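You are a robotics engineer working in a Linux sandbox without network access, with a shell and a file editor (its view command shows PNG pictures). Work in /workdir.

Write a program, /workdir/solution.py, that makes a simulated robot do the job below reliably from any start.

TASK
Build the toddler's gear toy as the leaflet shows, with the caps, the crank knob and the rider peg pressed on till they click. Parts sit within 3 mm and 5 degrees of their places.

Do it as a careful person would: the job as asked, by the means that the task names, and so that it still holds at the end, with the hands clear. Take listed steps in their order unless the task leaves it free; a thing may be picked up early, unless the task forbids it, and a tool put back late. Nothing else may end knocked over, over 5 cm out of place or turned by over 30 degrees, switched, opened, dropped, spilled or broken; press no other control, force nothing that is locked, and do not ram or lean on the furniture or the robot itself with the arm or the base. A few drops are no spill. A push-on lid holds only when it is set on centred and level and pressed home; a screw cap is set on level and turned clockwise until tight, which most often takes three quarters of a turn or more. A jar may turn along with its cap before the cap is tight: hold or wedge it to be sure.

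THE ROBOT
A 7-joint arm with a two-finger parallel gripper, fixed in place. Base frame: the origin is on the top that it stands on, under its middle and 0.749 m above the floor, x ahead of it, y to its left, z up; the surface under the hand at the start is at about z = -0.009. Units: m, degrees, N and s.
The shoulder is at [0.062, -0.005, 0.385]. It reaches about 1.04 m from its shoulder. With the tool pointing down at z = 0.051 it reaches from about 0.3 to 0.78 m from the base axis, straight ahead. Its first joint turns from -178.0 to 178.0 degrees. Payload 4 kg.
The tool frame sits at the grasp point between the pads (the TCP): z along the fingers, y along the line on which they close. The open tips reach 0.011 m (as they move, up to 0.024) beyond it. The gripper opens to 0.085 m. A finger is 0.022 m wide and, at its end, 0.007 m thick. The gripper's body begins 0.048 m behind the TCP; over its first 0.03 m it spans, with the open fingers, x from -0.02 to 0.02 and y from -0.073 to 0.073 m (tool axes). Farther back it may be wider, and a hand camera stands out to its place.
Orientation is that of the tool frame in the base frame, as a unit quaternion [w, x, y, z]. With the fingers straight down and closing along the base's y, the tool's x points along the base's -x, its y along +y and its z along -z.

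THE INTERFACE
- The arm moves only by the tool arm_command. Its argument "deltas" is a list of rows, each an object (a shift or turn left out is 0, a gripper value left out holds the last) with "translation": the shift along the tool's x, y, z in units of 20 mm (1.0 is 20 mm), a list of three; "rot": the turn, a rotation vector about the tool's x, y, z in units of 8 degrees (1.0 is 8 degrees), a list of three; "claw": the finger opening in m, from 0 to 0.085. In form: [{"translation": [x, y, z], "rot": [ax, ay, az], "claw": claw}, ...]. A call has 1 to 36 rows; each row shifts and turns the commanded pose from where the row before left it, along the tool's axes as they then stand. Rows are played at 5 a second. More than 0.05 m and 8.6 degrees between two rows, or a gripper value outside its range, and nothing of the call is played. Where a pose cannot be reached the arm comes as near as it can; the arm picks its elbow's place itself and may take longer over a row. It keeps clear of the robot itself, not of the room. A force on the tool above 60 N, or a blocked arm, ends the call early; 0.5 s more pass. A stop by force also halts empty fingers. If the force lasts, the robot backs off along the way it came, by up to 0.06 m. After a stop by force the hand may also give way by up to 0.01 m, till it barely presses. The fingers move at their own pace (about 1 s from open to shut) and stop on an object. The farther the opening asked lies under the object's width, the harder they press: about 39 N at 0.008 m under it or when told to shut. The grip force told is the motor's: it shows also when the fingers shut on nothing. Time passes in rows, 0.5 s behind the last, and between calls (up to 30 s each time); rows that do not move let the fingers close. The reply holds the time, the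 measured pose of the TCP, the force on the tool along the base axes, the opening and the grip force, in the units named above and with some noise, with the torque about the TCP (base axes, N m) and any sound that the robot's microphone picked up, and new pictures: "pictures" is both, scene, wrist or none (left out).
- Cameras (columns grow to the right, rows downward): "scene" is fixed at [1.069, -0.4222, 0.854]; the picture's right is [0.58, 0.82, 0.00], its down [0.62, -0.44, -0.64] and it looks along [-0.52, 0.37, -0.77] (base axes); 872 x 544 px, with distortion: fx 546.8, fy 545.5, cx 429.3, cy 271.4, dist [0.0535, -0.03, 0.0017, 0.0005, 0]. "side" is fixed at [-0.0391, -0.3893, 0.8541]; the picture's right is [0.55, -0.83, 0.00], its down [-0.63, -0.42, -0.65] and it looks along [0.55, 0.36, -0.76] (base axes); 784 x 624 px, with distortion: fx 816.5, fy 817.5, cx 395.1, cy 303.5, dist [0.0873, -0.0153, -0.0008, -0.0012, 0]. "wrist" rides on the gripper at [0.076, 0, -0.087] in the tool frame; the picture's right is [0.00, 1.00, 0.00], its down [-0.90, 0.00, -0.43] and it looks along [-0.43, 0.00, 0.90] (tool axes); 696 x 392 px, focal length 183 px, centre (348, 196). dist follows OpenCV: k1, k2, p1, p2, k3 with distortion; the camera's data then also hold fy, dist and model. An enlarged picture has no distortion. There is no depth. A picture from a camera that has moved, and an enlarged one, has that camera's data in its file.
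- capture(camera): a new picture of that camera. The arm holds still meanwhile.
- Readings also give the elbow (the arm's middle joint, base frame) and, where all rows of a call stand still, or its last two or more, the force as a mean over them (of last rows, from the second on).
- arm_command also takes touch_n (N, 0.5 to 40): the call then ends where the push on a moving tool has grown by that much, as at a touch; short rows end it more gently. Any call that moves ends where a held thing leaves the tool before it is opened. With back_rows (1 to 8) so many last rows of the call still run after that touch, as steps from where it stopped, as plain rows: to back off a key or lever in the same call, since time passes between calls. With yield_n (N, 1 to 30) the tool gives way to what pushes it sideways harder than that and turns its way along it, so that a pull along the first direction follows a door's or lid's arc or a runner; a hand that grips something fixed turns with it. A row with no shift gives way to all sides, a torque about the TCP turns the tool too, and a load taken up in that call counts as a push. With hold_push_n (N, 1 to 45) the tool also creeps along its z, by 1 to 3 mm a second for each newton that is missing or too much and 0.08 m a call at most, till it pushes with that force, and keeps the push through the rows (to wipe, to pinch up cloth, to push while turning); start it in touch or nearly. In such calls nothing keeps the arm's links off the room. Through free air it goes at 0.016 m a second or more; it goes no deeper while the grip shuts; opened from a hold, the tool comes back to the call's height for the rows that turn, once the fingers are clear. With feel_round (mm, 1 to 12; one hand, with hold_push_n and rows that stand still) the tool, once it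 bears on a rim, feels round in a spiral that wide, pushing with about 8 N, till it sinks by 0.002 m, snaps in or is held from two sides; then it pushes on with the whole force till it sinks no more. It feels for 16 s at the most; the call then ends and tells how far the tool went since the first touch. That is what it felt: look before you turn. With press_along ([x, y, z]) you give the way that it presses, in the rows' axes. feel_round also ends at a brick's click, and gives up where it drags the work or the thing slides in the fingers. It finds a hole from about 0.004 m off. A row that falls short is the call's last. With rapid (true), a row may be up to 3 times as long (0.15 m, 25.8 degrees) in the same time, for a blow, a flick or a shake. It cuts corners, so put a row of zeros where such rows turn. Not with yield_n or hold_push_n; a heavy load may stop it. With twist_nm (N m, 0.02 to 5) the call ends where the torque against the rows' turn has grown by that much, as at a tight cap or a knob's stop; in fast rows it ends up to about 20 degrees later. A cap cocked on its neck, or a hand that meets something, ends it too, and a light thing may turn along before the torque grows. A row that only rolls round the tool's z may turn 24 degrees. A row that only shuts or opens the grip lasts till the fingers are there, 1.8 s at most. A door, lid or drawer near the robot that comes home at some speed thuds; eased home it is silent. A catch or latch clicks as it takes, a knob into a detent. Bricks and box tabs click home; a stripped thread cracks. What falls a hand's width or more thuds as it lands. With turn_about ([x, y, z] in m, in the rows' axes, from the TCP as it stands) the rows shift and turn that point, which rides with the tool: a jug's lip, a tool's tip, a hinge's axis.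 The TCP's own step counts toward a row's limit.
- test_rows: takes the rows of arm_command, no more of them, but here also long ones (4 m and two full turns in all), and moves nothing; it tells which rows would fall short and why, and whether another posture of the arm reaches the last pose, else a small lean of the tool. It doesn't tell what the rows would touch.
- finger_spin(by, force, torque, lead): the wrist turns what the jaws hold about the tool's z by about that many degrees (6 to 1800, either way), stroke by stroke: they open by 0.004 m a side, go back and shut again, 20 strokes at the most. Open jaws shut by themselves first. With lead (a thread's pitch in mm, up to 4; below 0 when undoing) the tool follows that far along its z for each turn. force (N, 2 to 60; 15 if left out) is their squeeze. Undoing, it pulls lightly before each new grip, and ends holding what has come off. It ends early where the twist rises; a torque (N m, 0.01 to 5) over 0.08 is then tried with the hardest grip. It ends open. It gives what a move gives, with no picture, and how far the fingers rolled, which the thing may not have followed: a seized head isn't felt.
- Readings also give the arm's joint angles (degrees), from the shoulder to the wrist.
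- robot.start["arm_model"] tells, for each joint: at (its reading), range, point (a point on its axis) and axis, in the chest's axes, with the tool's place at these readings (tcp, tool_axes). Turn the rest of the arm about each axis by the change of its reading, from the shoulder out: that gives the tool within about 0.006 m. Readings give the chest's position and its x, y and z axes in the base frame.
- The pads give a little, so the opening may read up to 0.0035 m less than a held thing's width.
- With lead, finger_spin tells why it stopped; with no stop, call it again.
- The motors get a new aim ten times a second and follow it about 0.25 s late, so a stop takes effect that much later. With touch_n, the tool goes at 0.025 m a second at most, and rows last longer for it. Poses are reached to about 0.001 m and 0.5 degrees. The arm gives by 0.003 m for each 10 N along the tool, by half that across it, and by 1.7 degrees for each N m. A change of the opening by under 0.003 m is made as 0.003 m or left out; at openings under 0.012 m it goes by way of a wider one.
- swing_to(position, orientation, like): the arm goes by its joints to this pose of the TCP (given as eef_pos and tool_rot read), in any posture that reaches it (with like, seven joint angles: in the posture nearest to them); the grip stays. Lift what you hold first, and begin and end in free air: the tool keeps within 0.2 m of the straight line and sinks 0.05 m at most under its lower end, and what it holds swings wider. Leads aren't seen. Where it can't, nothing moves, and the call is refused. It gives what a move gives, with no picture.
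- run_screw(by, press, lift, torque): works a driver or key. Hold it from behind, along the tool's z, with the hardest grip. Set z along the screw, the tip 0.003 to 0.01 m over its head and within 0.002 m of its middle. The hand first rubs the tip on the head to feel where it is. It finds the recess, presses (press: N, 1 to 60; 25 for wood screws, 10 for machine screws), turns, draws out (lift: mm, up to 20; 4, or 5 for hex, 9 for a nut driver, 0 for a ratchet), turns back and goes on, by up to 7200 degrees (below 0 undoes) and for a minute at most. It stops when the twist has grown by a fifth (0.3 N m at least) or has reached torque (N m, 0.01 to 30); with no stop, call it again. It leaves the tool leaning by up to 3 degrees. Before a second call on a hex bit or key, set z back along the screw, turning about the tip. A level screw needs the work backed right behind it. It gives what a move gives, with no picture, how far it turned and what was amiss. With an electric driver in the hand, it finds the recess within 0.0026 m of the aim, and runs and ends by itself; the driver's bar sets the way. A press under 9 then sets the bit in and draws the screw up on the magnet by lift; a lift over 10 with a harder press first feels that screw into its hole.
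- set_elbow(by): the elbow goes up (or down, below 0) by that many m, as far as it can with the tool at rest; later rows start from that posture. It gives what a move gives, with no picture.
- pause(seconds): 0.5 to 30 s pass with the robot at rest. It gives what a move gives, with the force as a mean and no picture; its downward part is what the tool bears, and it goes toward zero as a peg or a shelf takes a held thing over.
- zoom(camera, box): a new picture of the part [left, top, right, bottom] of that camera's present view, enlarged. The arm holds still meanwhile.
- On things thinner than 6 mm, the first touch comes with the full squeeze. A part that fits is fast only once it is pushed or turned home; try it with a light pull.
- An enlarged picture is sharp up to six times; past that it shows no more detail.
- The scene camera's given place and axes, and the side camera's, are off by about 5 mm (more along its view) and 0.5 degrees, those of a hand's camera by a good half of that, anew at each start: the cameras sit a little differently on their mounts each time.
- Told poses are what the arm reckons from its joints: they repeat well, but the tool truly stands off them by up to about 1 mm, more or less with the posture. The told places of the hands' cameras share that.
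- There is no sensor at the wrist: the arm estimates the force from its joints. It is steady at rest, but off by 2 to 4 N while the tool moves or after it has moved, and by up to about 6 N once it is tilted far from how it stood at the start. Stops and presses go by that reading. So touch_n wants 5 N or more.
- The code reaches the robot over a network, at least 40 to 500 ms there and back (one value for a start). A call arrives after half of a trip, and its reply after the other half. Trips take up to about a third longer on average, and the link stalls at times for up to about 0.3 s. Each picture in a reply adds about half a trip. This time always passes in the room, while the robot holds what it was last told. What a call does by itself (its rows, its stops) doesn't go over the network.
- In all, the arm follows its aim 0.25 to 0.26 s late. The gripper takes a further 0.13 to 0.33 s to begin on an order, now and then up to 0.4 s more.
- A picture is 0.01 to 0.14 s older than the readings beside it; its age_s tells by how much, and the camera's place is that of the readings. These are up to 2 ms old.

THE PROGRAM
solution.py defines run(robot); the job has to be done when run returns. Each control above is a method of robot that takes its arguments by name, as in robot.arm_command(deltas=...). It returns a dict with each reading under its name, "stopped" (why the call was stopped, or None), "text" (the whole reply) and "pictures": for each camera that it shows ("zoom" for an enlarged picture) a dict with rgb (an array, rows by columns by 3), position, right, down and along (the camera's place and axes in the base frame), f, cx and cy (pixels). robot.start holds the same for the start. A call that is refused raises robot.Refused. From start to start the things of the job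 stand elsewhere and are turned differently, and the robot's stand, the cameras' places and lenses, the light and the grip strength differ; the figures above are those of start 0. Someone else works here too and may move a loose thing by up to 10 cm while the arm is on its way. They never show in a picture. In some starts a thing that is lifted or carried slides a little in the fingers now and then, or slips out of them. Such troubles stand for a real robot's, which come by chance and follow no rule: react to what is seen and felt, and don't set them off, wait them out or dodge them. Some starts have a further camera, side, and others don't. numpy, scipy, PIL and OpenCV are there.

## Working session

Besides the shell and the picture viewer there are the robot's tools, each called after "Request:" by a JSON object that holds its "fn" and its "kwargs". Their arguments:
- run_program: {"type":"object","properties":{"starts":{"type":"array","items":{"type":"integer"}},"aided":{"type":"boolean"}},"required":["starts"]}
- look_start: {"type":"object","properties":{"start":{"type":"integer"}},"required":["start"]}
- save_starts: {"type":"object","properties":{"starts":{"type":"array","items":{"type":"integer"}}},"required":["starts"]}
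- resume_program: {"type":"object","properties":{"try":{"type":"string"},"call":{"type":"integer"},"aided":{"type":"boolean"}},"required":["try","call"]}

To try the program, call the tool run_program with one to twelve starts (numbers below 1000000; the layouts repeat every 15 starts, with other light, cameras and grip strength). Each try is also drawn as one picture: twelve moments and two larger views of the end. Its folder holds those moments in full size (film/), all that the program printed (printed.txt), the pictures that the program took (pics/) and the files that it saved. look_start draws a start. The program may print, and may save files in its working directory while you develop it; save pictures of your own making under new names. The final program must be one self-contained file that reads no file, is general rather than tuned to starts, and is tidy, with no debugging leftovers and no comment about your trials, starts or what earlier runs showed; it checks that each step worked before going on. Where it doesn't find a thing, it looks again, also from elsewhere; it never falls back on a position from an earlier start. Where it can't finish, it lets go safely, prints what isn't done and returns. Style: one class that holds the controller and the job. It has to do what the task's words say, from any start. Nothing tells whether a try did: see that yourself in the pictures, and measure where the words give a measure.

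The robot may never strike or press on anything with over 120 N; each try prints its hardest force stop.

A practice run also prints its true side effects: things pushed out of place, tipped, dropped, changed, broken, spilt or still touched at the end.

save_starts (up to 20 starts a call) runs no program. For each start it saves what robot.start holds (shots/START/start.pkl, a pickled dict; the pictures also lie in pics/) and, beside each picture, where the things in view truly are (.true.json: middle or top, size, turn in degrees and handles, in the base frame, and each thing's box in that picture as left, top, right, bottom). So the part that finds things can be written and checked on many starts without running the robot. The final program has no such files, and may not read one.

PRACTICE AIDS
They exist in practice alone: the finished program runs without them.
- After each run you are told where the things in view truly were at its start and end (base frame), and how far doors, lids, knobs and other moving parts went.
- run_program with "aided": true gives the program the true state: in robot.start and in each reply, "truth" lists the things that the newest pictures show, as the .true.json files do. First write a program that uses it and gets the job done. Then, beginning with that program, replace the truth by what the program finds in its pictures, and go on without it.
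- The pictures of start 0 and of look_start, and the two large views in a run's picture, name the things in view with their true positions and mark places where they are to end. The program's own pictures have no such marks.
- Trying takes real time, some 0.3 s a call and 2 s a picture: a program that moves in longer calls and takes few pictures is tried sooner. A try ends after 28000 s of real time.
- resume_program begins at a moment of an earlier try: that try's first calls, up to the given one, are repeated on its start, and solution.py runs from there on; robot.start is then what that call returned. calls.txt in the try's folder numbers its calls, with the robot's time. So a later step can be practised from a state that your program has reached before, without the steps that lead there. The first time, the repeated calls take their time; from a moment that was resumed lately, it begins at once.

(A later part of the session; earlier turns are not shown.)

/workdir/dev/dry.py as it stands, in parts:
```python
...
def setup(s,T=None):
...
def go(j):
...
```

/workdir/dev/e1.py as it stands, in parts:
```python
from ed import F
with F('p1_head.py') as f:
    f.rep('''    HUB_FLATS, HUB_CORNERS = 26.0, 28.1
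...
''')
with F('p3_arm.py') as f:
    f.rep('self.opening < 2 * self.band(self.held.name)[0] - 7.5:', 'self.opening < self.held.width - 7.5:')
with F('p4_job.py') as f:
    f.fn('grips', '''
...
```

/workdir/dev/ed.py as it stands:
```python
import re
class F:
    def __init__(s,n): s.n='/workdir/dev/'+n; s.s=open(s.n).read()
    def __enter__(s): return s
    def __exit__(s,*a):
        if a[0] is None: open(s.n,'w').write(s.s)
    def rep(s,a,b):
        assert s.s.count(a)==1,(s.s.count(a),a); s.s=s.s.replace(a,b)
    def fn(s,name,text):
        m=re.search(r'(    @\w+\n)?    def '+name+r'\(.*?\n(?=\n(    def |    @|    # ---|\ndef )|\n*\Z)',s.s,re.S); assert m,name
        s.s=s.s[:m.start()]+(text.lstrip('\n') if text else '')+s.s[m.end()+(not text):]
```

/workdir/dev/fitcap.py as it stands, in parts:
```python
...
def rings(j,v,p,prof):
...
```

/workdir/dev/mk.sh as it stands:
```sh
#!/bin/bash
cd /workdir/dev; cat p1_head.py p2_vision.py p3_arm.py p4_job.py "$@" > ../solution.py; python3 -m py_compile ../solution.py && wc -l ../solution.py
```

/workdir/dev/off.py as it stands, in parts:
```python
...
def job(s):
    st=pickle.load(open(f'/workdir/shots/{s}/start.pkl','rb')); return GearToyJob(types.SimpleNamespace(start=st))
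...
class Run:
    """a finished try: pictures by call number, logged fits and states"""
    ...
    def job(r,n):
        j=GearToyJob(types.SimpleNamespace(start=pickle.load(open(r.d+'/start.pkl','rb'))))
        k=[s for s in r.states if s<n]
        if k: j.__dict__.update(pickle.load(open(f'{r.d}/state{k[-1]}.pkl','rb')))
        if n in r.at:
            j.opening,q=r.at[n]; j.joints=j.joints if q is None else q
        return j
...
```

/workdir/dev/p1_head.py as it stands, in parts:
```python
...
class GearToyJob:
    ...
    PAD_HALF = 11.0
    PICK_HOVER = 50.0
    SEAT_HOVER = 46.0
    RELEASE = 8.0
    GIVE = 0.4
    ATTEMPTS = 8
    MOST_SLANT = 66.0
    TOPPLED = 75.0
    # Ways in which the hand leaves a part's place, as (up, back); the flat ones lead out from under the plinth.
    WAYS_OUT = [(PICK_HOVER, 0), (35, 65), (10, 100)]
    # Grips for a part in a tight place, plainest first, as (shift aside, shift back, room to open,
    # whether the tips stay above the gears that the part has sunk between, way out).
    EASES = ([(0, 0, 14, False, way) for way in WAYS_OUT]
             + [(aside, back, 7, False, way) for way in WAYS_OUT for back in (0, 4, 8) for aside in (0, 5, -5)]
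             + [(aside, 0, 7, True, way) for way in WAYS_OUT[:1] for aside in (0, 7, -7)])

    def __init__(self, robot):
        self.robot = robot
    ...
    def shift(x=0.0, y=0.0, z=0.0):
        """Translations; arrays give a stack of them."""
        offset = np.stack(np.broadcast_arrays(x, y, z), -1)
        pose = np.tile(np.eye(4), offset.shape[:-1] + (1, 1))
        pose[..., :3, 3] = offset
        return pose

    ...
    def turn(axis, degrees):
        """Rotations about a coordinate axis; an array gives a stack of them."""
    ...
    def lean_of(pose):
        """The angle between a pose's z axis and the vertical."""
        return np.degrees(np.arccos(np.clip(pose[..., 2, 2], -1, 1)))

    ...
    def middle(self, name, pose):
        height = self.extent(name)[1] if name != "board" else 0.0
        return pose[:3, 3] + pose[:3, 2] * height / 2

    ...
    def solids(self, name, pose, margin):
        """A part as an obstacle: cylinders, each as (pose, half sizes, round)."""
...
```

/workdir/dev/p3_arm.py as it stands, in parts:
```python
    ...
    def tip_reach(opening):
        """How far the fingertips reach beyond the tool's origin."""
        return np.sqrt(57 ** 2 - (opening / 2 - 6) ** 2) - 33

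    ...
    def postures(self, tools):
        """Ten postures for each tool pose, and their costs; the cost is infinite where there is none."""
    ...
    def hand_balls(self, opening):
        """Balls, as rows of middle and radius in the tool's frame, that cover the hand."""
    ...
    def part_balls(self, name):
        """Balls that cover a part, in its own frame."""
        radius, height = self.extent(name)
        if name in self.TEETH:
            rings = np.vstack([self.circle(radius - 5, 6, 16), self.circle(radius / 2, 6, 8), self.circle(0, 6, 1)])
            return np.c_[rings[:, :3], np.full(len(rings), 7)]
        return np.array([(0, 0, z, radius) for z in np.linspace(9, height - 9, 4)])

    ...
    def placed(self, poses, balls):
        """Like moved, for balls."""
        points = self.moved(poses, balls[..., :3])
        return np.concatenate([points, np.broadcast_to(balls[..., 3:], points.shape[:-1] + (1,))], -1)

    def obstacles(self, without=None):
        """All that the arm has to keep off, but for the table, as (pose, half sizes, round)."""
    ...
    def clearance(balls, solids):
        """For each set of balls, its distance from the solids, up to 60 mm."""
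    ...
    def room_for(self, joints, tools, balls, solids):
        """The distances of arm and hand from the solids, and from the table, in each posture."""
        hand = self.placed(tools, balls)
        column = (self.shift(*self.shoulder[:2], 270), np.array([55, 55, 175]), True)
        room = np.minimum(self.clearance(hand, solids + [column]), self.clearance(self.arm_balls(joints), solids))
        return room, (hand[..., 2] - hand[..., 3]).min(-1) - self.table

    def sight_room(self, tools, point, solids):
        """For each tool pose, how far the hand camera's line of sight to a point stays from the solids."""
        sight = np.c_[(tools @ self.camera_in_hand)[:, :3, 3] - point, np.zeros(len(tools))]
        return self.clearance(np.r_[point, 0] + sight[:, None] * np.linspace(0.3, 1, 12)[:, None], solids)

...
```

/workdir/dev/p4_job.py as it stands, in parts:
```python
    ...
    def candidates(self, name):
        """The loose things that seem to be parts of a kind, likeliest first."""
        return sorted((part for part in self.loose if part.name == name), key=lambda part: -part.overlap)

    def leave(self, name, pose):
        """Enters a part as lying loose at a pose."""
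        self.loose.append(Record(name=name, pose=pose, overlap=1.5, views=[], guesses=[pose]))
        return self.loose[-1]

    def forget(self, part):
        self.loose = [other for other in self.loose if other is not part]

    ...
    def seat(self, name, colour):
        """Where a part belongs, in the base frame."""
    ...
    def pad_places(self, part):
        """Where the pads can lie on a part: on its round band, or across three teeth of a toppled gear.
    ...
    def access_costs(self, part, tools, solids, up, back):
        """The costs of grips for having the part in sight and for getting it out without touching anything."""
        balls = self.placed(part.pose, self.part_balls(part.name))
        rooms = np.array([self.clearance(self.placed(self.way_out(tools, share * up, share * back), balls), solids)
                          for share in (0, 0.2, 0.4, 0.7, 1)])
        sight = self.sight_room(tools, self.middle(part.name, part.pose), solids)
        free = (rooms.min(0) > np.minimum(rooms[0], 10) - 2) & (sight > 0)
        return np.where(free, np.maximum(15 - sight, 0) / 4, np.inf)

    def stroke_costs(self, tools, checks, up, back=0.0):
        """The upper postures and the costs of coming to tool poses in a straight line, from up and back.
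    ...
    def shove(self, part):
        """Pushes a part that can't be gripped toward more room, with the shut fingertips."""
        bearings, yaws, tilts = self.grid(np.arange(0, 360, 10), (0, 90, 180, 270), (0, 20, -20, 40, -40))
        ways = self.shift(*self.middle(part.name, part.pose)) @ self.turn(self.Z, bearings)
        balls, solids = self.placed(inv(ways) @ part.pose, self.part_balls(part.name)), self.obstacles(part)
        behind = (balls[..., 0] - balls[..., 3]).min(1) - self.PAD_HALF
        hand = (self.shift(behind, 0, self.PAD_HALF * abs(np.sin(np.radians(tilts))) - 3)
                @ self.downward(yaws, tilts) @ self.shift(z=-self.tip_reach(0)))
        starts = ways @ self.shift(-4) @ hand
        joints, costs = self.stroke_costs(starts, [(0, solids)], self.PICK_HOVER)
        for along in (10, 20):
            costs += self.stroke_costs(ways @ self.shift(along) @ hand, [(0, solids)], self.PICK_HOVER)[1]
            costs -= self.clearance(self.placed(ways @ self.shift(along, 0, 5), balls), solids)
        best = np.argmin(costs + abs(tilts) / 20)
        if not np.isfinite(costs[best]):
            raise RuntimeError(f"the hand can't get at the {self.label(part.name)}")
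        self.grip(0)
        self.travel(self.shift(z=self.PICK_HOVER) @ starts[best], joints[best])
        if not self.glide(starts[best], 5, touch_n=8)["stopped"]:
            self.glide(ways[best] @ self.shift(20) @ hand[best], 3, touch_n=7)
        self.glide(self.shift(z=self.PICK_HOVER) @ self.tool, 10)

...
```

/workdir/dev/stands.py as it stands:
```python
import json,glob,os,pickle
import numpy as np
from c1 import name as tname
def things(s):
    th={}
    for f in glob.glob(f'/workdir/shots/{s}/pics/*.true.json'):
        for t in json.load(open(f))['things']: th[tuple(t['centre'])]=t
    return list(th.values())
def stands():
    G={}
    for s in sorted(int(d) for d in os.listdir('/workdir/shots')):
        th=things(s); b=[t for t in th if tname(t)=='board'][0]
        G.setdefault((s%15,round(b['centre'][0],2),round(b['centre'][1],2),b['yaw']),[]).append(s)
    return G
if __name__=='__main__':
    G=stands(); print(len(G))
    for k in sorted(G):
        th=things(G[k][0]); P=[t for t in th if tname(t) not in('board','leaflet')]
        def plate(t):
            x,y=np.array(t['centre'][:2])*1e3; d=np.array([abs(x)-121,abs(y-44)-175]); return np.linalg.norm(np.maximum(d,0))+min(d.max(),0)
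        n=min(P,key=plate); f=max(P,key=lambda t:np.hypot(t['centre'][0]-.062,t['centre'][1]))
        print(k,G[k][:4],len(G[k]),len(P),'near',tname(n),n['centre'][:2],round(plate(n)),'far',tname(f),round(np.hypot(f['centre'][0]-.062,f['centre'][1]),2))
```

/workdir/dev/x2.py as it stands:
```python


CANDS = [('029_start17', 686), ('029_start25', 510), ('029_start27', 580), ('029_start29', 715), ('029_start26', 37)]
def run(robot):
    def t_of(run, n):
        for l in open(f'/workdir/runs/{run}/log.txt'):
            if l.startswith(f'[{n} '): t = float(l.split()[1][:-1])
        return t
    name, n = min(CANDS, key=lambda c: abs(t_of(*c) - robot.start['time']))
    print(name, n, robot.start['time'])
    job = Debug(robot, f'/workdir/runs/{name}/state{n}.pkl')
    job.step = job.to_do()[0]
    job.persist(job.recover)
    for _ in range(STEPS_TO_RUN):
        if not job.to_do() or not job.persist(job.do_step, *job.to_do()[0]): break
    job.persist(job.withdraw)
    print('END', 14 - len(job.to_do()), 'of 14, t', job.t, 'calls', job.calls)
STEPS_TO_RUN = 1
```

Request:
{"fn": "run_program", "kwargs": {"starts": [209,59,314,44,414,89], "aided": false}}

```text
start 209: the program ran to its end; ended at 1418 s after 740 calls; force stops 0; side effects: none; picture: runs/044_start209/film.png
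truly, at the start (base frame, m): gear board middle [0.297, 0.399, 0.026], turned -93.0 degrees; toy gear middle [0.275, 0.642, 0.011], turned 179.0 degrees; toy gear middle [0.206, 0.756, 0.011], turned 82.0 degrees; toy gear middle [0.403, 0.694, 0.011], turned -32.0 degrees; toy gear middle [0.245, -0.049, 0.011], turned 63.0 degrees; toy gear middle [0.112, 0.17, 0.011], turned 125.0 degrees; toy gear middle [0.341, 0.109, 0.011], turned 167.0 degrees; peg cap middle [0.444, 0.4, 0.007], turned -132.0 degrees; peg cap middle [0.465, 0.203, 0.007], turned -74.0 degrees; peg cap middle [0.154, 0.337, 0.007], turned -54.0 degrees; peg cap middle [0.104, 0.452, 0.007], turned 8.0 degrees; peg cap middle [0.439, 0.474, 0.007], turned 12.0 degrees; peg cap middle [0.398, 0.596, 0.007], turned 54.0 degrees; crank knob middle [0.436, 0.53, 0.009], turned -90.0 degrees; rider peg middle [0.497, 0.018, 0.01], turned 143.0 degrees
truly, at the end (base frame, m): gear board middle [0.28, 0.342, 0.026], turned -93.0 degrees; toy gear middle [0.272, 0.439, 0.033], turned -94.0 degrees; toy gear middle [0.327, 0.39, 0.033], turned -4.0 degrees; toy gear middle [0.285, 0.346, 0.033], turned -114.0 degrees; toy gear middle [0.227, 0.321, 0.033], turned 111.0 degrees; toy gear middle [0.106, 0.174, 0.011], turned 127.0 degrees; toy gear middle [0.341, 0.109, 0.011], turned 167.0 degrees; peg cap middle [0.444, 0.4, 0.007], turned -132.0 degrees; peg cap middle [0.465, 0.203, 0.007], turned -74.0 degrees; peg cap middle [0.154, 0.337, 0.007], turned -54.0 degrees; peg cap middle [0.104, 0.452, 0.007], turned 8.0 degrees; peg cap middle [0.439, 0.474, 0.007], turned 12.0 degrees; peg cap middle [0.398, 0.596, 0.007], turned 54.0 degrees; crank knob middle [0.436, 0.53, 0.009], turned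 -90.0 degrees; rider peg middle [0.497, 0.018, 0.01], turned 143.0 degrees
Trouble: the board isn't where it was seen.
227 Trouble: the orange gear can't be gripped so that it goes on.
290 Trouble: the orange gear can't be gripped so that it goes on.
359 Trouble: the orange gear can't be gripped so that it goes on.
431 Trouble: the orange gear can't be gripped so that it goes on.
500 Trouble: the orange gear can't be gripped so that it goes on.
575 Trouble: the orange gear can't be gripped so that it goes on.
653 Trouble: the orange gear can't be gripped so that it goes on.
735 Trouble: the orange gear can't be gripped so that it goes on.
Not done: the orange gear at the orange peg.
Not done: the purple gear at the purple peg.
Not done: the cap at the red peg.
Not done: the cap at the yellow peg.
Not done: the cap at the blue peg.
Not done: the cap at the green peg.
Not done: the cap at the orange peg.
Not done: the cap at the purple peg.
Not done: the knob at the red peg.
Not done: the rider at the purple peg.
END 4 of 14, t 1417.7 calls 740 ['scene', 'side']

start 59: the program ran to its end; ended at 1145 s after 620 calls; force stops 0; side effects: none; picture: runs/044_start59/film.png
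truly, at the start (base frame, m): gear board middle [0.297, 0.399, 0.027], turned -93.0 degrees; toy gear middle [0.275, 0.642, 0.012], turned 179.0 degrees; toy gear middle [0.206, 0.756, 0.012], turned 82.0 degrees; toy gear middle [0.403, 0.694, 0.012], turned -32.0 degrees; toy gear middle [0.245, -0.049, 0.012], turned 63.0 degrees; toy gear middle [0.112, 0.17, 0.012], turned 125.0 degrees; toy gear middle [0.341, 0.109, 0.012], turned 167.0 degrees; peg cap middle [0.444, 0.4, 0.008], turned -132.0 degrees; peg cap middle [0.465, 0.203, 0.008], turned -74.0 degrees; peg cap middle [0.154, 0.337, 0.008], turned -54.0 degrees; peg cap middle [0.104, 0.452, 0.008], turned 8.0 degrees; peg cap middle [0.439, 0.474, 0.008], turned 12.0 degrees; peg cap middle [0.398, 0.596, 0.008], turned 54.0 degrees; crank knob middle [0.436, 0.53, 0.01], turned -90.0 degrees; rider peg middle [0.497, 0.018, 0.011], turned 143.0 degrees
truly, at the end (base frame, m): gear board middle [0.297, 0.399, 0.027], turned -93.0 degrees; toy gear middle [0.289, 0.496, 0.034], turned -95.0 degrees; toy gear middle [0.344, 0.447, 0.034], turned -4.0 degrees; toy gear middle [0.303, 0.403, 0.034], turned -115.0 degrees; toy gear middle [0.245, 0.377, 0.034], turned 72.0 degrees; toy gear middle [0.26, 0.32, 0.034], turned -153.0 degrees; toy gear middle [0.327, 0.294, 0.034], turned 161.0 degrees; peg cap middle [0.289, 0.496, 0.056], turned -104.0 degrees; peg cap middle [0.327, 0.294, 0.056], turned -48.0 degrees; peg cap middle [0.244, 0.376, 0.056], turned -56.0 degrees; peg cap middle [0.259, 0.32, 0.056], turned -26.0 degrees; peg cap middle [0.344, 0.448, 0.056], turned 8.0 degrees; peg cap middle [0.302, 0.403, 0.056], turned 50.0 degrees; crank knob middle [0.286, 0.465, 0.06], turned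 -109.0 degrees; rider peg middle [0.302, 0.303, 0.063], turned 89.0 degrees
END 14 of 14, t 1144.8 calls 619 ['scene', 'side']

start 314: the program ran to its end; ended at 930 s after 577 calls; force stops 0; side effects: none; picture: runs/044_start314/film.png
truly, at the start (base frame, m): gear board middle [0.463, -0.103, 0.028], turned -48.0 degrees; toy gear middle [0.275, 0.054, 0.013], turned -136.0 degrees; toy gear middle [0.146, 0.085, 0.013], turned 127.0 degrees; toy gear middle [0.329, 0.181, 0.013], turned 13.0 degrees; toy gear middle [0.742, -0.457, 0.013], turned 108.0 degrees; toy gear middle [0.494, -0.395, 0.013], turned 170.0 degrees; toy gear middle [0.699, -0.277, 0.013], turned -148.0 degrees; peg cap middle [0.566, 0.002, 0.009], turned -87.0 degrees; peg cap middle [0.72, -0.123, 0.009], turned -29.0 degrees; peg cap middle [0.405, -0.248, 0.009], turned -9.0 degrees; peg cap middle [0.289, -0.202, 0.009], turned 53.0 degrees; peg cap middle [0.511, 0.051, 0.009], turned 57.0 degrees; peg cap middle [0.394, 0.108, 0.009], turned 99.0 degrees; crank knob middle [0.468, 0.088, 0.011], turned -45.0 degrees; rider peg middle [0.874, -0.231, 0.012], turned -172.0 degrees
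truly, at the end (base frame, m): gear board middle [0.463, -0.103, 0.028], turned -48.0 degrees; toy gear middle [0.388, -0.04, 0.035], turned -47.0 degrees; toy gear middle [0.462, -0.035, 0.035], turned 86.0 degrees; toy gear middle [0.464, -0.096, 0.035], turned -69.0 degrees; toy gear middle [0.442, -0.156, 0.035], turned 35.0 degrees; toy gear middle [0.492, -0.185, 0.035], turned -179.0 degrees; toy gear middle [0.558, -0.156, 0.035], turned -153.0 degrees; peg cap middle [0.388, -0.04, 0.056], turned -90.0 degrees; peg cap middle [0.558, -0.156, 0.056], turned -47.0 degrees; peg cap middle [0.492, -0.185, 0.056], turned 4.0 degrees; peg cap middle [0.441, -0.156, 0.056], turned 54.0 degrees; peg cap middle [0.463, -0.096, 0.056], turned 39.0 degrees; peg cap middle [0.461, -0.035, 0.056], turned 80.0 degrees; crank knob middle [0.409, -0.062, 0.061], turned -64.0 degrees; rider peg middle [0.534, -0.168, 0.064], turned -136.0 degrees
30 Trouble: the red gear slipped out of the fingers.
140 Trouble: the green gear isn't between the fingers.
END 14 of 14, t 930.2 calls 575 ['scene']

start 44: the program ran to its end; ended at 1003 s after 553 calls; force stops 0; side effects: none; picture: runs/044_start44/film.png
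truly, at the start (base frame, m): gear board middle [0.492, 0.072, 0.024], turned -138.0 degrees; toy gear middle [0.649, 0.259, 0.008], turned 134.0 degrees; toy gear middle [0.68, 0.389, 0.008], turned 37.0 degrees; toy gear middle [0.776, 0.205, 0.008], turned -78.0 degrees; toy gear middle [0.138, -0.207, 0.008], turned 18.0 degrees; toy gear middle [0.2, 0.041, 0.008], turned 80.0 degrees; toy gear middle [0.318, -0.164, 0.008], turned 122.0 degrees; peg cap middle [0.597, -0.032, 0.004], turned -177.0 degrees; peg cap middle [0.472, -0.185, 0.004], turned -119.0 degrees; peg cap middle [0.347, 0.13, 0.004], turned -99.0 degrees; peg cap middle [0.394, 0.246, 0.004], turned -37.0 degrees; peg cap middle [0.646, 0.024, 0.004], turned -33.0 degrees; peg cap middle [0.703, 0.14, 0.004], turned 9.0 degrees; crank knob middle [0.683, 0.066, 0.007], turned -135.0 degrees; rider peg middle [0.364, -0.339, 0.008], turned 98.0 degrees; leaflet middle [0.723, -0.187, 0.128], turned -137.0 degrees
truly, at the end (base frame, m): gear board middle [0.492, 0.072, 0.024], turned -138.0 degrees; toy gear middle [0.555, 0.146, 0.03], turned -138.0 degrees; toy gear middle [0.559, 0.073, 0.03], turned -54.0 degrees; toy gear middle [0.499, 0.072, 0.03], turned 24.0 degrees; toy gear middle [0.44, 0.094, 0.03], turned 63.0 degrees; toy gear middle [0.41, 0.043, 0.03], turned 130.0 degrees; toy gear middle [0.44, -0.024, 0.03], turned 116.0 degrees; peg cap middle [0.439, 0.093, 0.052], turned -152.0 degrees; peg cap middle [0.44, -0.024, 0.052], turned -92.0 degrees; peg cap middle [0.555, 0.146, 0.052], turned -117.0 degrees; peg cap middle [0.41, 0.043, 0.052], turned -71.0 degrees; peg cap middle [0.499, 0.071, 0.052], turned -21.0 degrees; peg cap middle [0.56, 0.073, 0.052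], turned 9.0 degrees; crank knob middle [0.532, 0.125, 0.056], turned 153.0 degrees; rider peg middle [0.428, 0.001, 0.06], turned 82.0 degrees
77 Trouble: the blue gear isn't where it was seen.
END 14 of 14, t 1002.5 calls 553 ['scene', 'side']

start 414: the program ran to its end; ended at 945 s after 597 calls; force stops 0; side effects: none; picture: runs/044_start414/film.png
truly, at the start (base frame, m): gear board middle [0.403, 0.0, 0.024], turned -35.0 degrees; toy gear middle [0.187, 0.121, 0.008], turned -124.0 degrees; toy gear middle [0.128, 0.232, 0.008], turned 66.0 degrees; toy gear middle [0.285, 0.23, 0.008], turned 167.0 degrees; toy gear middle [0.532, -0.392, 0.008], turned 82.0 degrees; toy gear middle [0.594, -0.119, 0.008], turned 148.0 degrees; toy gear middle [0.799, -0.08, 0.008], turned -48.0 degrees; peg cap middle [0.546, 0.073, 0.005], turned 75.0 degrees; peg cap middle [0.302, 0.329, 0.005], turned 179.0 degrees; peg cap middle [0.334, -0.109, 0.005], turned 90.0 degrees; peg cap middle [0.404, 0.275, 0.005], turned -13.0 degrees; peg cap middle [0.745, -0.193, 0.005], turned -113.0 degrees; peg cap middle [0.446, -0.229, 0.005], turned -22.0 degrees; crank knob middle [0.215, 0.373, 0.007], turned 148.0 degrees; rider peg middle [0.609, 0.064, 0.008], turned 37.0 degrees
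truly, at the end (base frame, m): gear board middle [0.403, 0.0, 0.024], turned -35.0 degrees; toy gear middle [0.316, 0.045, 0.03], turned -36.0 degrees; toy gear middle [0.387, 0.065, 0.03], turned 55.0 degrees; toy gear middle [0.403, 0.008, 0.03], turned 122.0 degrees; toy gear middle [0.395, -0.056, 0.03], turned 10.0 degrees; toy gear middle [0.45, -0.073, 0.03], turned 157.0 degrees; toy gear middle [0.508, -0.03, 0.03], turned -139.0 degrees; peg cap middle [0.402, 0.007, 0.052], turned 71.0 degrees; peg cap middle [0.508, -0.03, 0.052], turned 128.0 degrees; peg cap middle [0.317, 0.045, 0.052], turned 101.0 degrees; peg cap middle [0.387, 0.066, 0.052], turned -49.0 degrees; peg cap middle [0.45, -0.074, 0.052], turned 167.0 degrees; peg cap middle [0.394, -0.056, 0.052], turned 3.0 degrees; crank knob middle [0.341, 0.027, 0.057], turned -18.0 degrees; rider peg middle [0.488, -0.048, 0.06], turned 148.0 degrees
30 Trouble: the red gear slipped out of the fingers.
47 Trouble: the red gear isn't between the fingers.
END 14 of 14, t 944.5 calls 597 ['scene', 'side']

start 89: the program ran to its end; ended at 1021 s after 610 calls; force stops 0; side effects: none; picture: runs/044_start89/film.png
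truly, at the start (base frame, m): gear board middle [0.297, 0.399, 0.028], turned -93.0 degrees; toy gear middle [0.275, 0.642, 0.012], turned 179.0 degrees; toy gear middle [0.206, 0.756, 0.012], turned 82.0 degrees; toy gear middle [0.403, 0.694, 0.012], turned -32.0 degrees; toy gear middle [0.245, -0.049, 0.012], turned 63.0 degrees; toy gear middle [0.112, 0.17, 0.012], turned 125.0 degrees; toy gear middle [0.341, 0.109, 0.012], turned 167.0 degrees; peg cap middle [0.444, 0.4, 0.008], turned -132.0 degrees; peg cap middle [0.465, 0.203, 0.008], turned -74.0 degrees; peg cap middle [0.154, 0.337, 0.008], turned -54.0 degrees; peg cap middle [0.104, 0.452, 0.008], turned 8.0 degrees; peg cap middle [0.439, 0.474, 0.008], turned 12.0 degrees; peg cap middle [0.398, 0.596, 0.008], turned 54.0 degrees; crank knob middle [0.436, 0.53, 0.011], turned -90.0 degrees; rider peg middle [0.497, 0.018, 0.012], turned 143.0 degrees
truly, at the end (base frame, m): gear board middle [0.305, 0.339, 0.028], turned -93.0 degrees; toy gear middle [0.297, 0.436, 0.034], turned -98.0 degrees; toy gear middle [0.352, 0.388, 0.034], turned 1.0 degrees; toy gear middle [0.31, 0.344, 0.034], turned -114.0 degrees; toy gear middle [0.253, 0.318, 0.034], turned 111.0 degrees; toy gear middle [0.269, 0.261, 0.034], turned 100.0 degrees; toy gear middle [0.336, 0.235, 0.034], turned 165.0 degrees; peg cap middle [0.297, 0.437, 0.056], turned -121.0 degrees; peg cap middle [0.337, 0.235, 0.056], turned -62.0 degrees; peg cap middle [0.268, 0.261, 0.056], turned -72.0 degrees; peg cap middle [0.253, 0.317, 0.056], turned -11.0 degrees; peg cap middle [0.311, 0.344, 0.056], turned 24.0 degrees; peg cap middle [0.352, 0.389, 0.056], turned 50.0 degrees; crank knob middle [0.293, 0.406, 0.06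], turned -89.0 degrees; rider peg middle [0.31, 0.242, 0.063], turned 65.0 degrees
Trouble: the board isn't where it was seen.
END 14 of 14, t 1021.0 calls 608 ['scene', 'side']
```

```bash
cd /workdir/dev; ./lg 044_start209 0 14 | grep -v -E "swing|travel" | cut -c1-170; ./lg 044_start209 150 230 | grep -E "MEAS|choose|=====" | cut -c1-150; ./lg 044_start59 0 400 | grep -E "choose orange"; ./lg 044_start89 0 400 | grep -E "choose orange"; cat > /tmp/t4.py <<'E'
import sys; sys.path.insert(0,'/workdir/dev')
from dry import *
r=Run('044_start209'); j=r.job(200)
for p in j.candidates('orange'): j.forget(p)
part=j.leave('orange',j.shift(112,170,j.table)@j.turn(2,125))
pads,sq,costs,width=j.pad_places(part); slant=180-j.lean_of(pads); pads=pads[slant<75]
tools=pads@j.shift(z=11-j.tip_reach(width)); solids=j.obstacles(part)
q,c=j.postures(tools); ok=np.isfinite(c).any(1); q=q[np.arange(len(q)),c.argmin(1)]
room,h=j.room_for(q,tools,j.hand_balls(35),solids+j.solids('orange',part.pose,0))
sight=j.sight_room(tools,j.middle('orange',part.pose),solids)
for k in np.where(ok&(np.minimum(room,h)>0))[0]:
    t=tools[k]; print(f'from {np.degrees(np.arctan2(-t[1,2],-t[0,2])):.0f} slant {180-j.lean_of(t):.0f} cam {"up" if t[2,0]>0 else "dn"} room {room[k]:.0f} sight {sight[k]:.0f}',q[k].round().astype(int),[(round(float(j.stroke_costs(t[None],[(35,solids)],*w)[1][0]),1),round(float(j.access_costs(part,t[None],solids,*w)[0]),1)) for w in [(35,65),(10,100),(35,35),(25,20)]])
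E
python3 /tmp/t4.py
```

```text
[0 0] run/__init__/__init__ [-42. 458.4 244.5] sl 0 F [0. 0. 0.] o 85.3 g 0.1 
[6 6] o001 get_ready/get_ready board sup 0.96 [298.27 401.46 11.97] yaw -93.3 lean 0.0 d [1.16 0.55 -4.53] [0.01 0. -0.07] 
[9 10] o002 get_ready/get_ready board sup 0.56 [300.22 400.59 12.09] yaw -93.4 lean 0.0 d [1.95 -0.87 0.12] [0. -0. -0.09] 
[10 13] persist/recover/glide [374.8 324.5 139.9] sl 30 F [-0.59 -0.13 0.03] o 85.3 g 0.1 
[162 258] o043 MEASURED True orange [113.66 170.34 -2.16] yaw 17.6 lean 0.0 0.81@0 0.28@180
[162 258] choose NONE orange [113.66 170.34 -2.16] yaw 17.6 lean 0.0
[175 285] o044 MEASURED True orange [113.51 170.92 -2.82] yaw 17.3 lean 1.1 tilted 0.74@0 0.25@180 0.99@1 0.99@1 0.74@180 0.97@1 0.99@1 0.99@1 0.98@1 
[175 285] choose NONE orange [113.51 170.92 -2.82] yaw 17.3 lean 1.1
[188 312] o045 MEASURED True orange [113.4 170.96 -3.07] yaw 17.3 lean 1.0 tilted 0.75@0 0.26@180 0.97@1 0.97@1 0.74@180 0.97@1 0.97@1 0.97@1 0.97@1 0
[188 312] choose NONE orange [113.4 170.96 -3.07] yaw 17.3 lean 1.0
[198 332] o046 MEASURED True orange [113.35 170.72 -2.18] yaw 17.6 lean 0.0 0.78@0 0.21@180
[198 332] choose NONE orange [113.35 170.72 -2.18] yaw 17.6 lean 0.0
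[211 359] o047 MEASURED True orange [113.53 171.05 -3.02] yaw 17.2 lean 1.1 tilted 0.72@0 0.28@180 0.97@1 0.97@1 0.72@180 0.98@1 0.97@1 0.98@1 0.98@1 
[211 359] choose NONE orange [113.53 171.05 -3.02] yaw 17.2 lean 1.1
[221 378] o048 MEASURED True orange [113.41 170.82 -2.2] yaw 17.5 lean 0.0 0.77@0 0.29@180
[221 378] choose NONE orange [113.41 170.82 -2.2] yaw 17.5 lean 0.0
[230 397] ===== orange orange
[148 296] choose orange [112.86 170.48 -0.69] yaw 17.1 lean 0.0 tool [122.66 169.56 37.31] yaw -5.4 lean 127.5 cost 4.0 stage lean 0 0.4s
[177 362] choose orange [221.12 159.68 -0.67] yaw 30.8 lean 0.0 tool [223.03 162.26 39.82] yaw 53.3 lean 165.0 cost 1.7 direct 1.0s
[146 255] choose orange [111.33 172.6 -1.79] yaw 16.7 lean 0.0 tool [122.03 171.51 34.46] yaw 174.3 lean 120.0 cost 5.9 stage lean 0 0.4s
[172 313] choose orange [199.58 601.99 -1.85] yaw -0.5 lean 0.0 tool [199.58 601.99 36.59] yaw 67.0 lean 180.0 cost 0.5 direct 1.0s
from -21 slant 68 cam up room 3 sight 13 [ 11  80   0 114 144 -55   9] [(0.7, 0.6), (inf, inf), (inf, 0.6), (inf, 0.6)]
from -10 slant 60 cam up room 3 sight 8 [ 20  74   0 116 146 -51   7] [(0.7, inf), (1.3, inf), (1.3, 1.8), (1.6, 1.8)]
from -10 slant 68 cam up room 3 sight 14 [ 19  80   0 109 149 -60   5] [(0.6, inf), (inf, inf), (0.8, 0.3), (0.7, 0.3)]
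from 1 slant 52 cam up room 3 sight 2 [ 30  69   0 118 149 -46   5] [(1.1, inf), (inf, inf), (0.9, 3.4), (1.2, 3.4)]
from 1 slant 60 cam up room 3 sight 8 [ 28  74   0 112 152 -55   3] [(1.3, inf), (inf, inf), (0.9, 1.7), (1.0, 1.7)]
from 12 slant 60 cam up room 2 sight 8 [ 35  74   0 107 157 -59   0] [(1.8, inf), (inf, inf), (2.4, 1.9), (inf, 1.9)]
```

```bash
cd /workdir/dev; python3 - <<'E'
from ed import F
with F('p1_head.py') as f:
    f.rep('[(PICK_HOVER, 0), (35, 65), (10, 100)]','[(PICK_HOVER, 0), (40, 60), (40, 35), (15, 70), (8, 110)]')
    f.rep("the flat ones lead out from under the plinth","slanted ones lead out from under the plinth")
with F('p3_arm.py') as f:
    f.rep('''            return np.c_[rings[:, :3], np.full(len(rings), 7)]
''','''            pin = self.PIN_RADIUS.get(name, 0), 0, self.PIN_TOP - 5, 5
            return np.vstack([np.c_[rings[:, :3], np.full(len(rings), 7)], pin])
''')
with F('p4_job.py') as f:
    f.rep('np.minimum(rooms[0], 10) - 2)','np.minimum(rooms[0], 5) - 2)')
    f.rep('''        for along in (10, 20):
            costs += self.stroke_costs(ways @ self.shift(along) @ hand, [(0, solids)], self.PICK_HOVER)[1]
            costs -= self.clearance(self.placed(ways @ self.shift(along, 0, 5), balls), solids)
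''','''        for along in (10, 20):
            costs += self.stroke_costs(ways @ self.shift(along) @ hand, [(0, solids)], self.PICK_HOVER)[1]
            costs -= self.clearance(self.placed(ways @ self.shift(along, 0, 5), balls), solids)
            costs -= self.clearance(self.placed(ways @ self.shift(along, 0, 70), balls), solids[:len(self.PLINTH)])
''')
E
cat >> dry.py <<'E'
    elif sys.argv[1]=='moved':
        rng=np.random.default_rng(int(sys.argv[3])); n=0; S=[int(a) for a in sys.argv[5:]]; only=sys.argv[4]
        while n<int(sys.argv[2]):
            s=S[n%len(S)]; j=setup(s); done=False
            while not done:
                a=rng.uniform(0,6.28); d=(rng.uniform(30,100)*np.array([np.cos(a),np.sin(a)])).round(); old=j.board
                j.board=j.shift(*d)@old; B=[(j.board@j.shift(z=-11),np.array([*j.BOARD_HALF,10]),False)]
                done=all(j.clearance(j.placed(p.pose,j.part_balls(p.name)),B)>3 for p in j.loose) and j.clearance(np.array([(0,0,0,125.)]),B)>0
                if not done: j.board=old
            for p in j.loose: p.pose=j.shift(*rng.normal(size=2)*1.5)@p.pose
            if only!='all':
                k=[x[0] for x in j.STEPS].index(only)
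                for st in j.STEPS[:k]: j.fitted[st]=inv(j.board)@j.seat(*st); j.forget(j.candidates(st[0])[0]); j.clicked.add(st)
                j.STEPS=j.STEPS[k:k+1]
            n+=1; print(s,d,go(j)[:200],flush=True)
E
export OMP_NUM_THREADS=1 OPENBLAS_NUM_THREADS=1; (timeout 570 python3 dry.py moved 40 1 orange 209 > /tmp/r0 2>&1 & timeout 570 python3 dry.py moved 30 2 yellow 9 314 > /tmp/r1 2>&1; wait); cat /tmp/r0 /tmp/r1 | sed -E 's/.*[0-9]s //' | sort | uniq -c; grep -h -E "!|HID" /tmp/r0 /tmp/r1
```

```text
      2 orange:way60
     38 orange:way60; orange:stage
     30 yellow:way60
```

```bash
cd /workdir/dev; cat > /tmp/t5.py <<'E'
import sys; sys.path.insert(0,'/workdir/dev')
from dry import *
for dy in map(int,sys.argv[1:]):
  for dx in (0,-10,-17,-25,-35,-45,-55):
    j=setup(209); j.board=j.shift(dx,dy)@j.board
    for st in j.STEPS[:4]: j.fitted[st]=inv(j.board)@j.seat(*st); j.forget(j.candidates(st[0])[0]); j.clicked.add(st)
    j.STEPS=j.STEPS[4:5]
    print(dx,dy,go(j)[:150],flush=True)
E
export OMP_NUM_THREADS=1 OPENBLAS_NUM_THREADS=1; (timeout 570 python3 /tmp/t5.py -57 > /tmp/r0 2>&1 & timeout 570 python3 /tmp/t5.py -85 > /tmp/r1 2>&1; wait); cat /tmp/r0 /tmp/r1
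```

```text
0 -57 2s orange:way60; orange:stage
-10 -57 2s orange:way60; orange:stage
-17 -57 2s orange:way60; orange:stage
-25 -57 3s orange:way60; orange:stage
-35 -57 3s orange:way35; orange:stage
-45 -57 21s !orange: shove; !orange: shove; !orange: shove; !orange: shove; FAILED [array([112., 170.])]
-55 -57 21s !orange: shove; !orange: shove; !orange: shove; !orange: shove; FAILED [array([112., 170.])]
0 -85 3s orange:way60; orange:stage
-10 -85 3s orange:way60; orange:stage
-17 -85 3s orange:way60; orange:stage
-25 -85 3s orange:way35; orange:stage
-35 -85 22s !orange: shove; !orange: shove; !orange: shove; !orange: shove; FAILED [array([112., 170.])]
-45 -85 22s !orange: shove; !orange: shove; !orange: shove; !orange: shove; FAILED [array([112., 170.])]
-55 -85 21s !orange: shove; !orange: shove; !orange: shove; !orange: shove; FAILED [array([112., 170.])]
```

```bash
cd /workdir/dev; ./mk.sh dbg.py; awk 'length>120' p?_*.py
```

```text
1814 ../solution.py
```

Request:
{"fn": "run_program", "kwargs": {"starts": [209], "aided": false}}

```text
start 209: the program ran to its end; ended at 908 s after 599 calls; force stops 0; side effects: none; picture: runs/045_start209/film.png
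truly, at the start (base frame, m): gear board middle [0.297, 0.399, 0.026], turned -93.0 degrees; toy gear middle [0.275, 0.642, 0.011], turned 179.0 degrees; toy gear middle [0.206, 0.756, 0.011], turned 82.0 degrees; toy gear middle [0.403, 0.694, 0.011], turned -32.0 degrees; toy gear middle [0.245, -0.049, 0.011], turned 63.0 degrees; toy gear middle [0.112, 0.17, 0.011], turned 125.0 degrees; toy gear middle [0.341, 0.109, 0.011], turned 167.0 degrees; peg cap middle [0.444, 0.4, 0.007], turned -132.0 degrees; peg cap middle [0.465, 0.203, 0.007], turned -74.0 degrees; peg cap middle [0.154, 0.337, 0.007], turned -54.0 degrees; peg cap middle [0.104, 0.452, 0.007], turned 8.0 degrees; peg cap middle [0.439, 0.474, 0.007], turned 12.0 degrees; peg cap middle [0.398, 0.596, 0.007], turned 54.0 degrees; crank knob middle [0.436, 0.53, 0.009], turned -90.0 degrees; rider peg middle [0.497, 0.018, 0.01], turned 143.0 degrees
truly, at the end (base frame, m): gear board middle [0.297, 0.399, 0.026], turned -93.0 degrees; toy gear middle [0.289, 0.496, 0.033], turned -94.0 degrees; toy gear middle [0.344, 0.448, 0.033], turned -5.0 degrees; toy gear middle [0.302, 0.403, 0.033], turned -113.0 degrees; toy gear middle [0.244, 0.377, 0.033], turned 108.0 degrees; toy gear middle [0.259, 0.321, 0.033], turned 66.0 degrees; toy gear middle [0.327, 0.294, 0.033], turned 159.0 degrees; peg cap middle [0.289, 0.496, 0.054], turned -105.0 degrees; peg cap middle [0.327, 0.294, 0.054], turned -48.0 degrees; peg cap middle [0.259, 0.32, 0.054], turned -72.0 degrees; peg cap middle [0.244, 0.377, 0.054], turned -11.0 degrees; peg cap middle [0.344, 0.448, 0.054], turned 9.0 degrees; peg cap middle [0.302, 0.404, 0.054], turned 51.0 degrees; crank knob middle [0.286, 0.465, 0.059],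 turned -76.0 degrees; rider peg middle [0.302, 0.303, 0.062], turned 158.0 degrees
359 Trouble: the cap isn't where it was seen.
END 14 of 14, t 908.3 calls 598
```

```bash
cd /workdir/dev; ls ../runs/044_start209/state*; grep -n "===== orange" ../runs/044_start209/log.txt | head -1; sed -n 136,143p ../runs/044_start209/calls.txt
```

```text
../runs/044_start209/state111.pkl
../runs/044_start209/state141.pkl
../runs/044_start209/state230.pkl
../runs/044_start209/state25.pkl
../runs/044_start209/state293.pkl
../runs/044_start209/state362.pkl
../runs/044_start209/state434.pkl
../runs/044_start209/state503.pkl
../runs/044_start209/state52.pkl
../runs/044_start209/state578.pkl
../runs/044_start209/state656.pkl
../runs/044_start209/state80.pkl
170:[141 228] ===== orange orange
136 223.1 s arm_command
137 224.2 s pause
138 225.8 s arm_command
139 227.7 s arm_command
140 227.8 s zoom
141 228.1 s zoom
142 228.3 s capture
143 228.4 s capture
```

```bash
cd /workdir/dev; sed -i "s/^CANDS = .*/CANDS = [('044_start209', 141)]/" x2.py; ./mk.sh dbg.py x2.py
```

```text
1832 ../solution.py
```

Request:
{"fn": "resume_program", "kwargs": {"try": "044_start209", "call": 141, "aided": false}}

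```text
start 209: the program ran to its end; ended at 354 s after 78 calls; force stops 0; side effects: none; picture: runs/046_start209/film.png
truly, at the start (base frame, m): gear board middle [0.297, 0.399, 0.026], turned -93.0 degrees; toy gear middle [0.275, 0.642, 0.011], turned 179.0 degrees; toy gear middle [0.206, 0.756, 0.011], turned 82.0 degrees; toy gear middle [0.403, 0.694, 0.011], turned -32.0 degrees; toy gear middle [0.245, -0.049, 0.011], turned 63.0 degrees; toy gear middle [0.112, 0.17, 0.011], turned 125.0 degrees; toy gear middle [0.341, 0.109, 0.011], turned 167.0 degrees; peg cap middle [0.444, 0.4, 0.007], turned -132.0 degrees; peg cap middle [0.465, 0.203, 0.007], turned -74.0 degrees; peg cap middle [0.154, 0.337, 0.007], turned -54.0 degrees; peg cap middle [0.104, 0.452, 0.007], turned 8.0 degrees; peg cap middle [0.439, 0.474, 0.007], turned 12.0 degrees; peg cap middle [0.398, 0.596, 0.007], turned 54.0 degrees; crank knob middle [0.436, 0.53, 0.009], turned -90.0 degrees; rider peg middle [0.497, 0.018, 0.01], turned 143.0 degrees
truly, at the end (base frame, m): gear board middle [0.28, 0.342, 0.026], turned -93.0 degrees; toy gear middle [0.273, 0.439, 0.033], turned -94.0 degrees; toy gear middle [0.327, 0.39, 0.033], turned -4.0 degrees; toy gear middle [0.285, 0.346, 0.033], turned -114.0 degrees; toy gear middle [0.227, 0.321, 0.033], turned 111.0 degrees; toy gear middle [0.242, 0.264, 0.033], turned 171.0 degrees; toy gear middle [0.341, 0.109, 0.011], turned 167.0 degrees; peg cap middle [0.444, 0.4, 0.007], turned -132.0 degrees; peg cap middle [0.465, 0.203, 0.007], turned -74.0 degrees; peg cap middle [0.154, 0.337, 0.007], turned -54.0 degrees; peg cap middle [0.104, 0.452, 0.007], turned 8.0 degrees; peg cap middle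 [0.439, 0.474, 0.007], turned 12.0 degrees; peg cap middle [0.398, 0.596, 0.007], turned 54.0 degrees; crank knob middle [0.436, 0.53, 0.009], turned -90.0 degrees; rider peg middle [0.497, 0.018, 0.01], turned 143.0 degrees
044_start209 141 228.1
END 5 of 14, t 353.6 calls 219
```

```bash
cd /workdir/dev; ./mk.sh; mkdir -p bak/047; cp p?_*.py bak/047/; cp ../solution.py bak/solution_047.py; python3 -m pyflakes ../solution.py 2>&1 | head; grep -c Debug ../solution.py
```

```text
1730 ../solution.py
python3.13: No module named pyflakes
0
```

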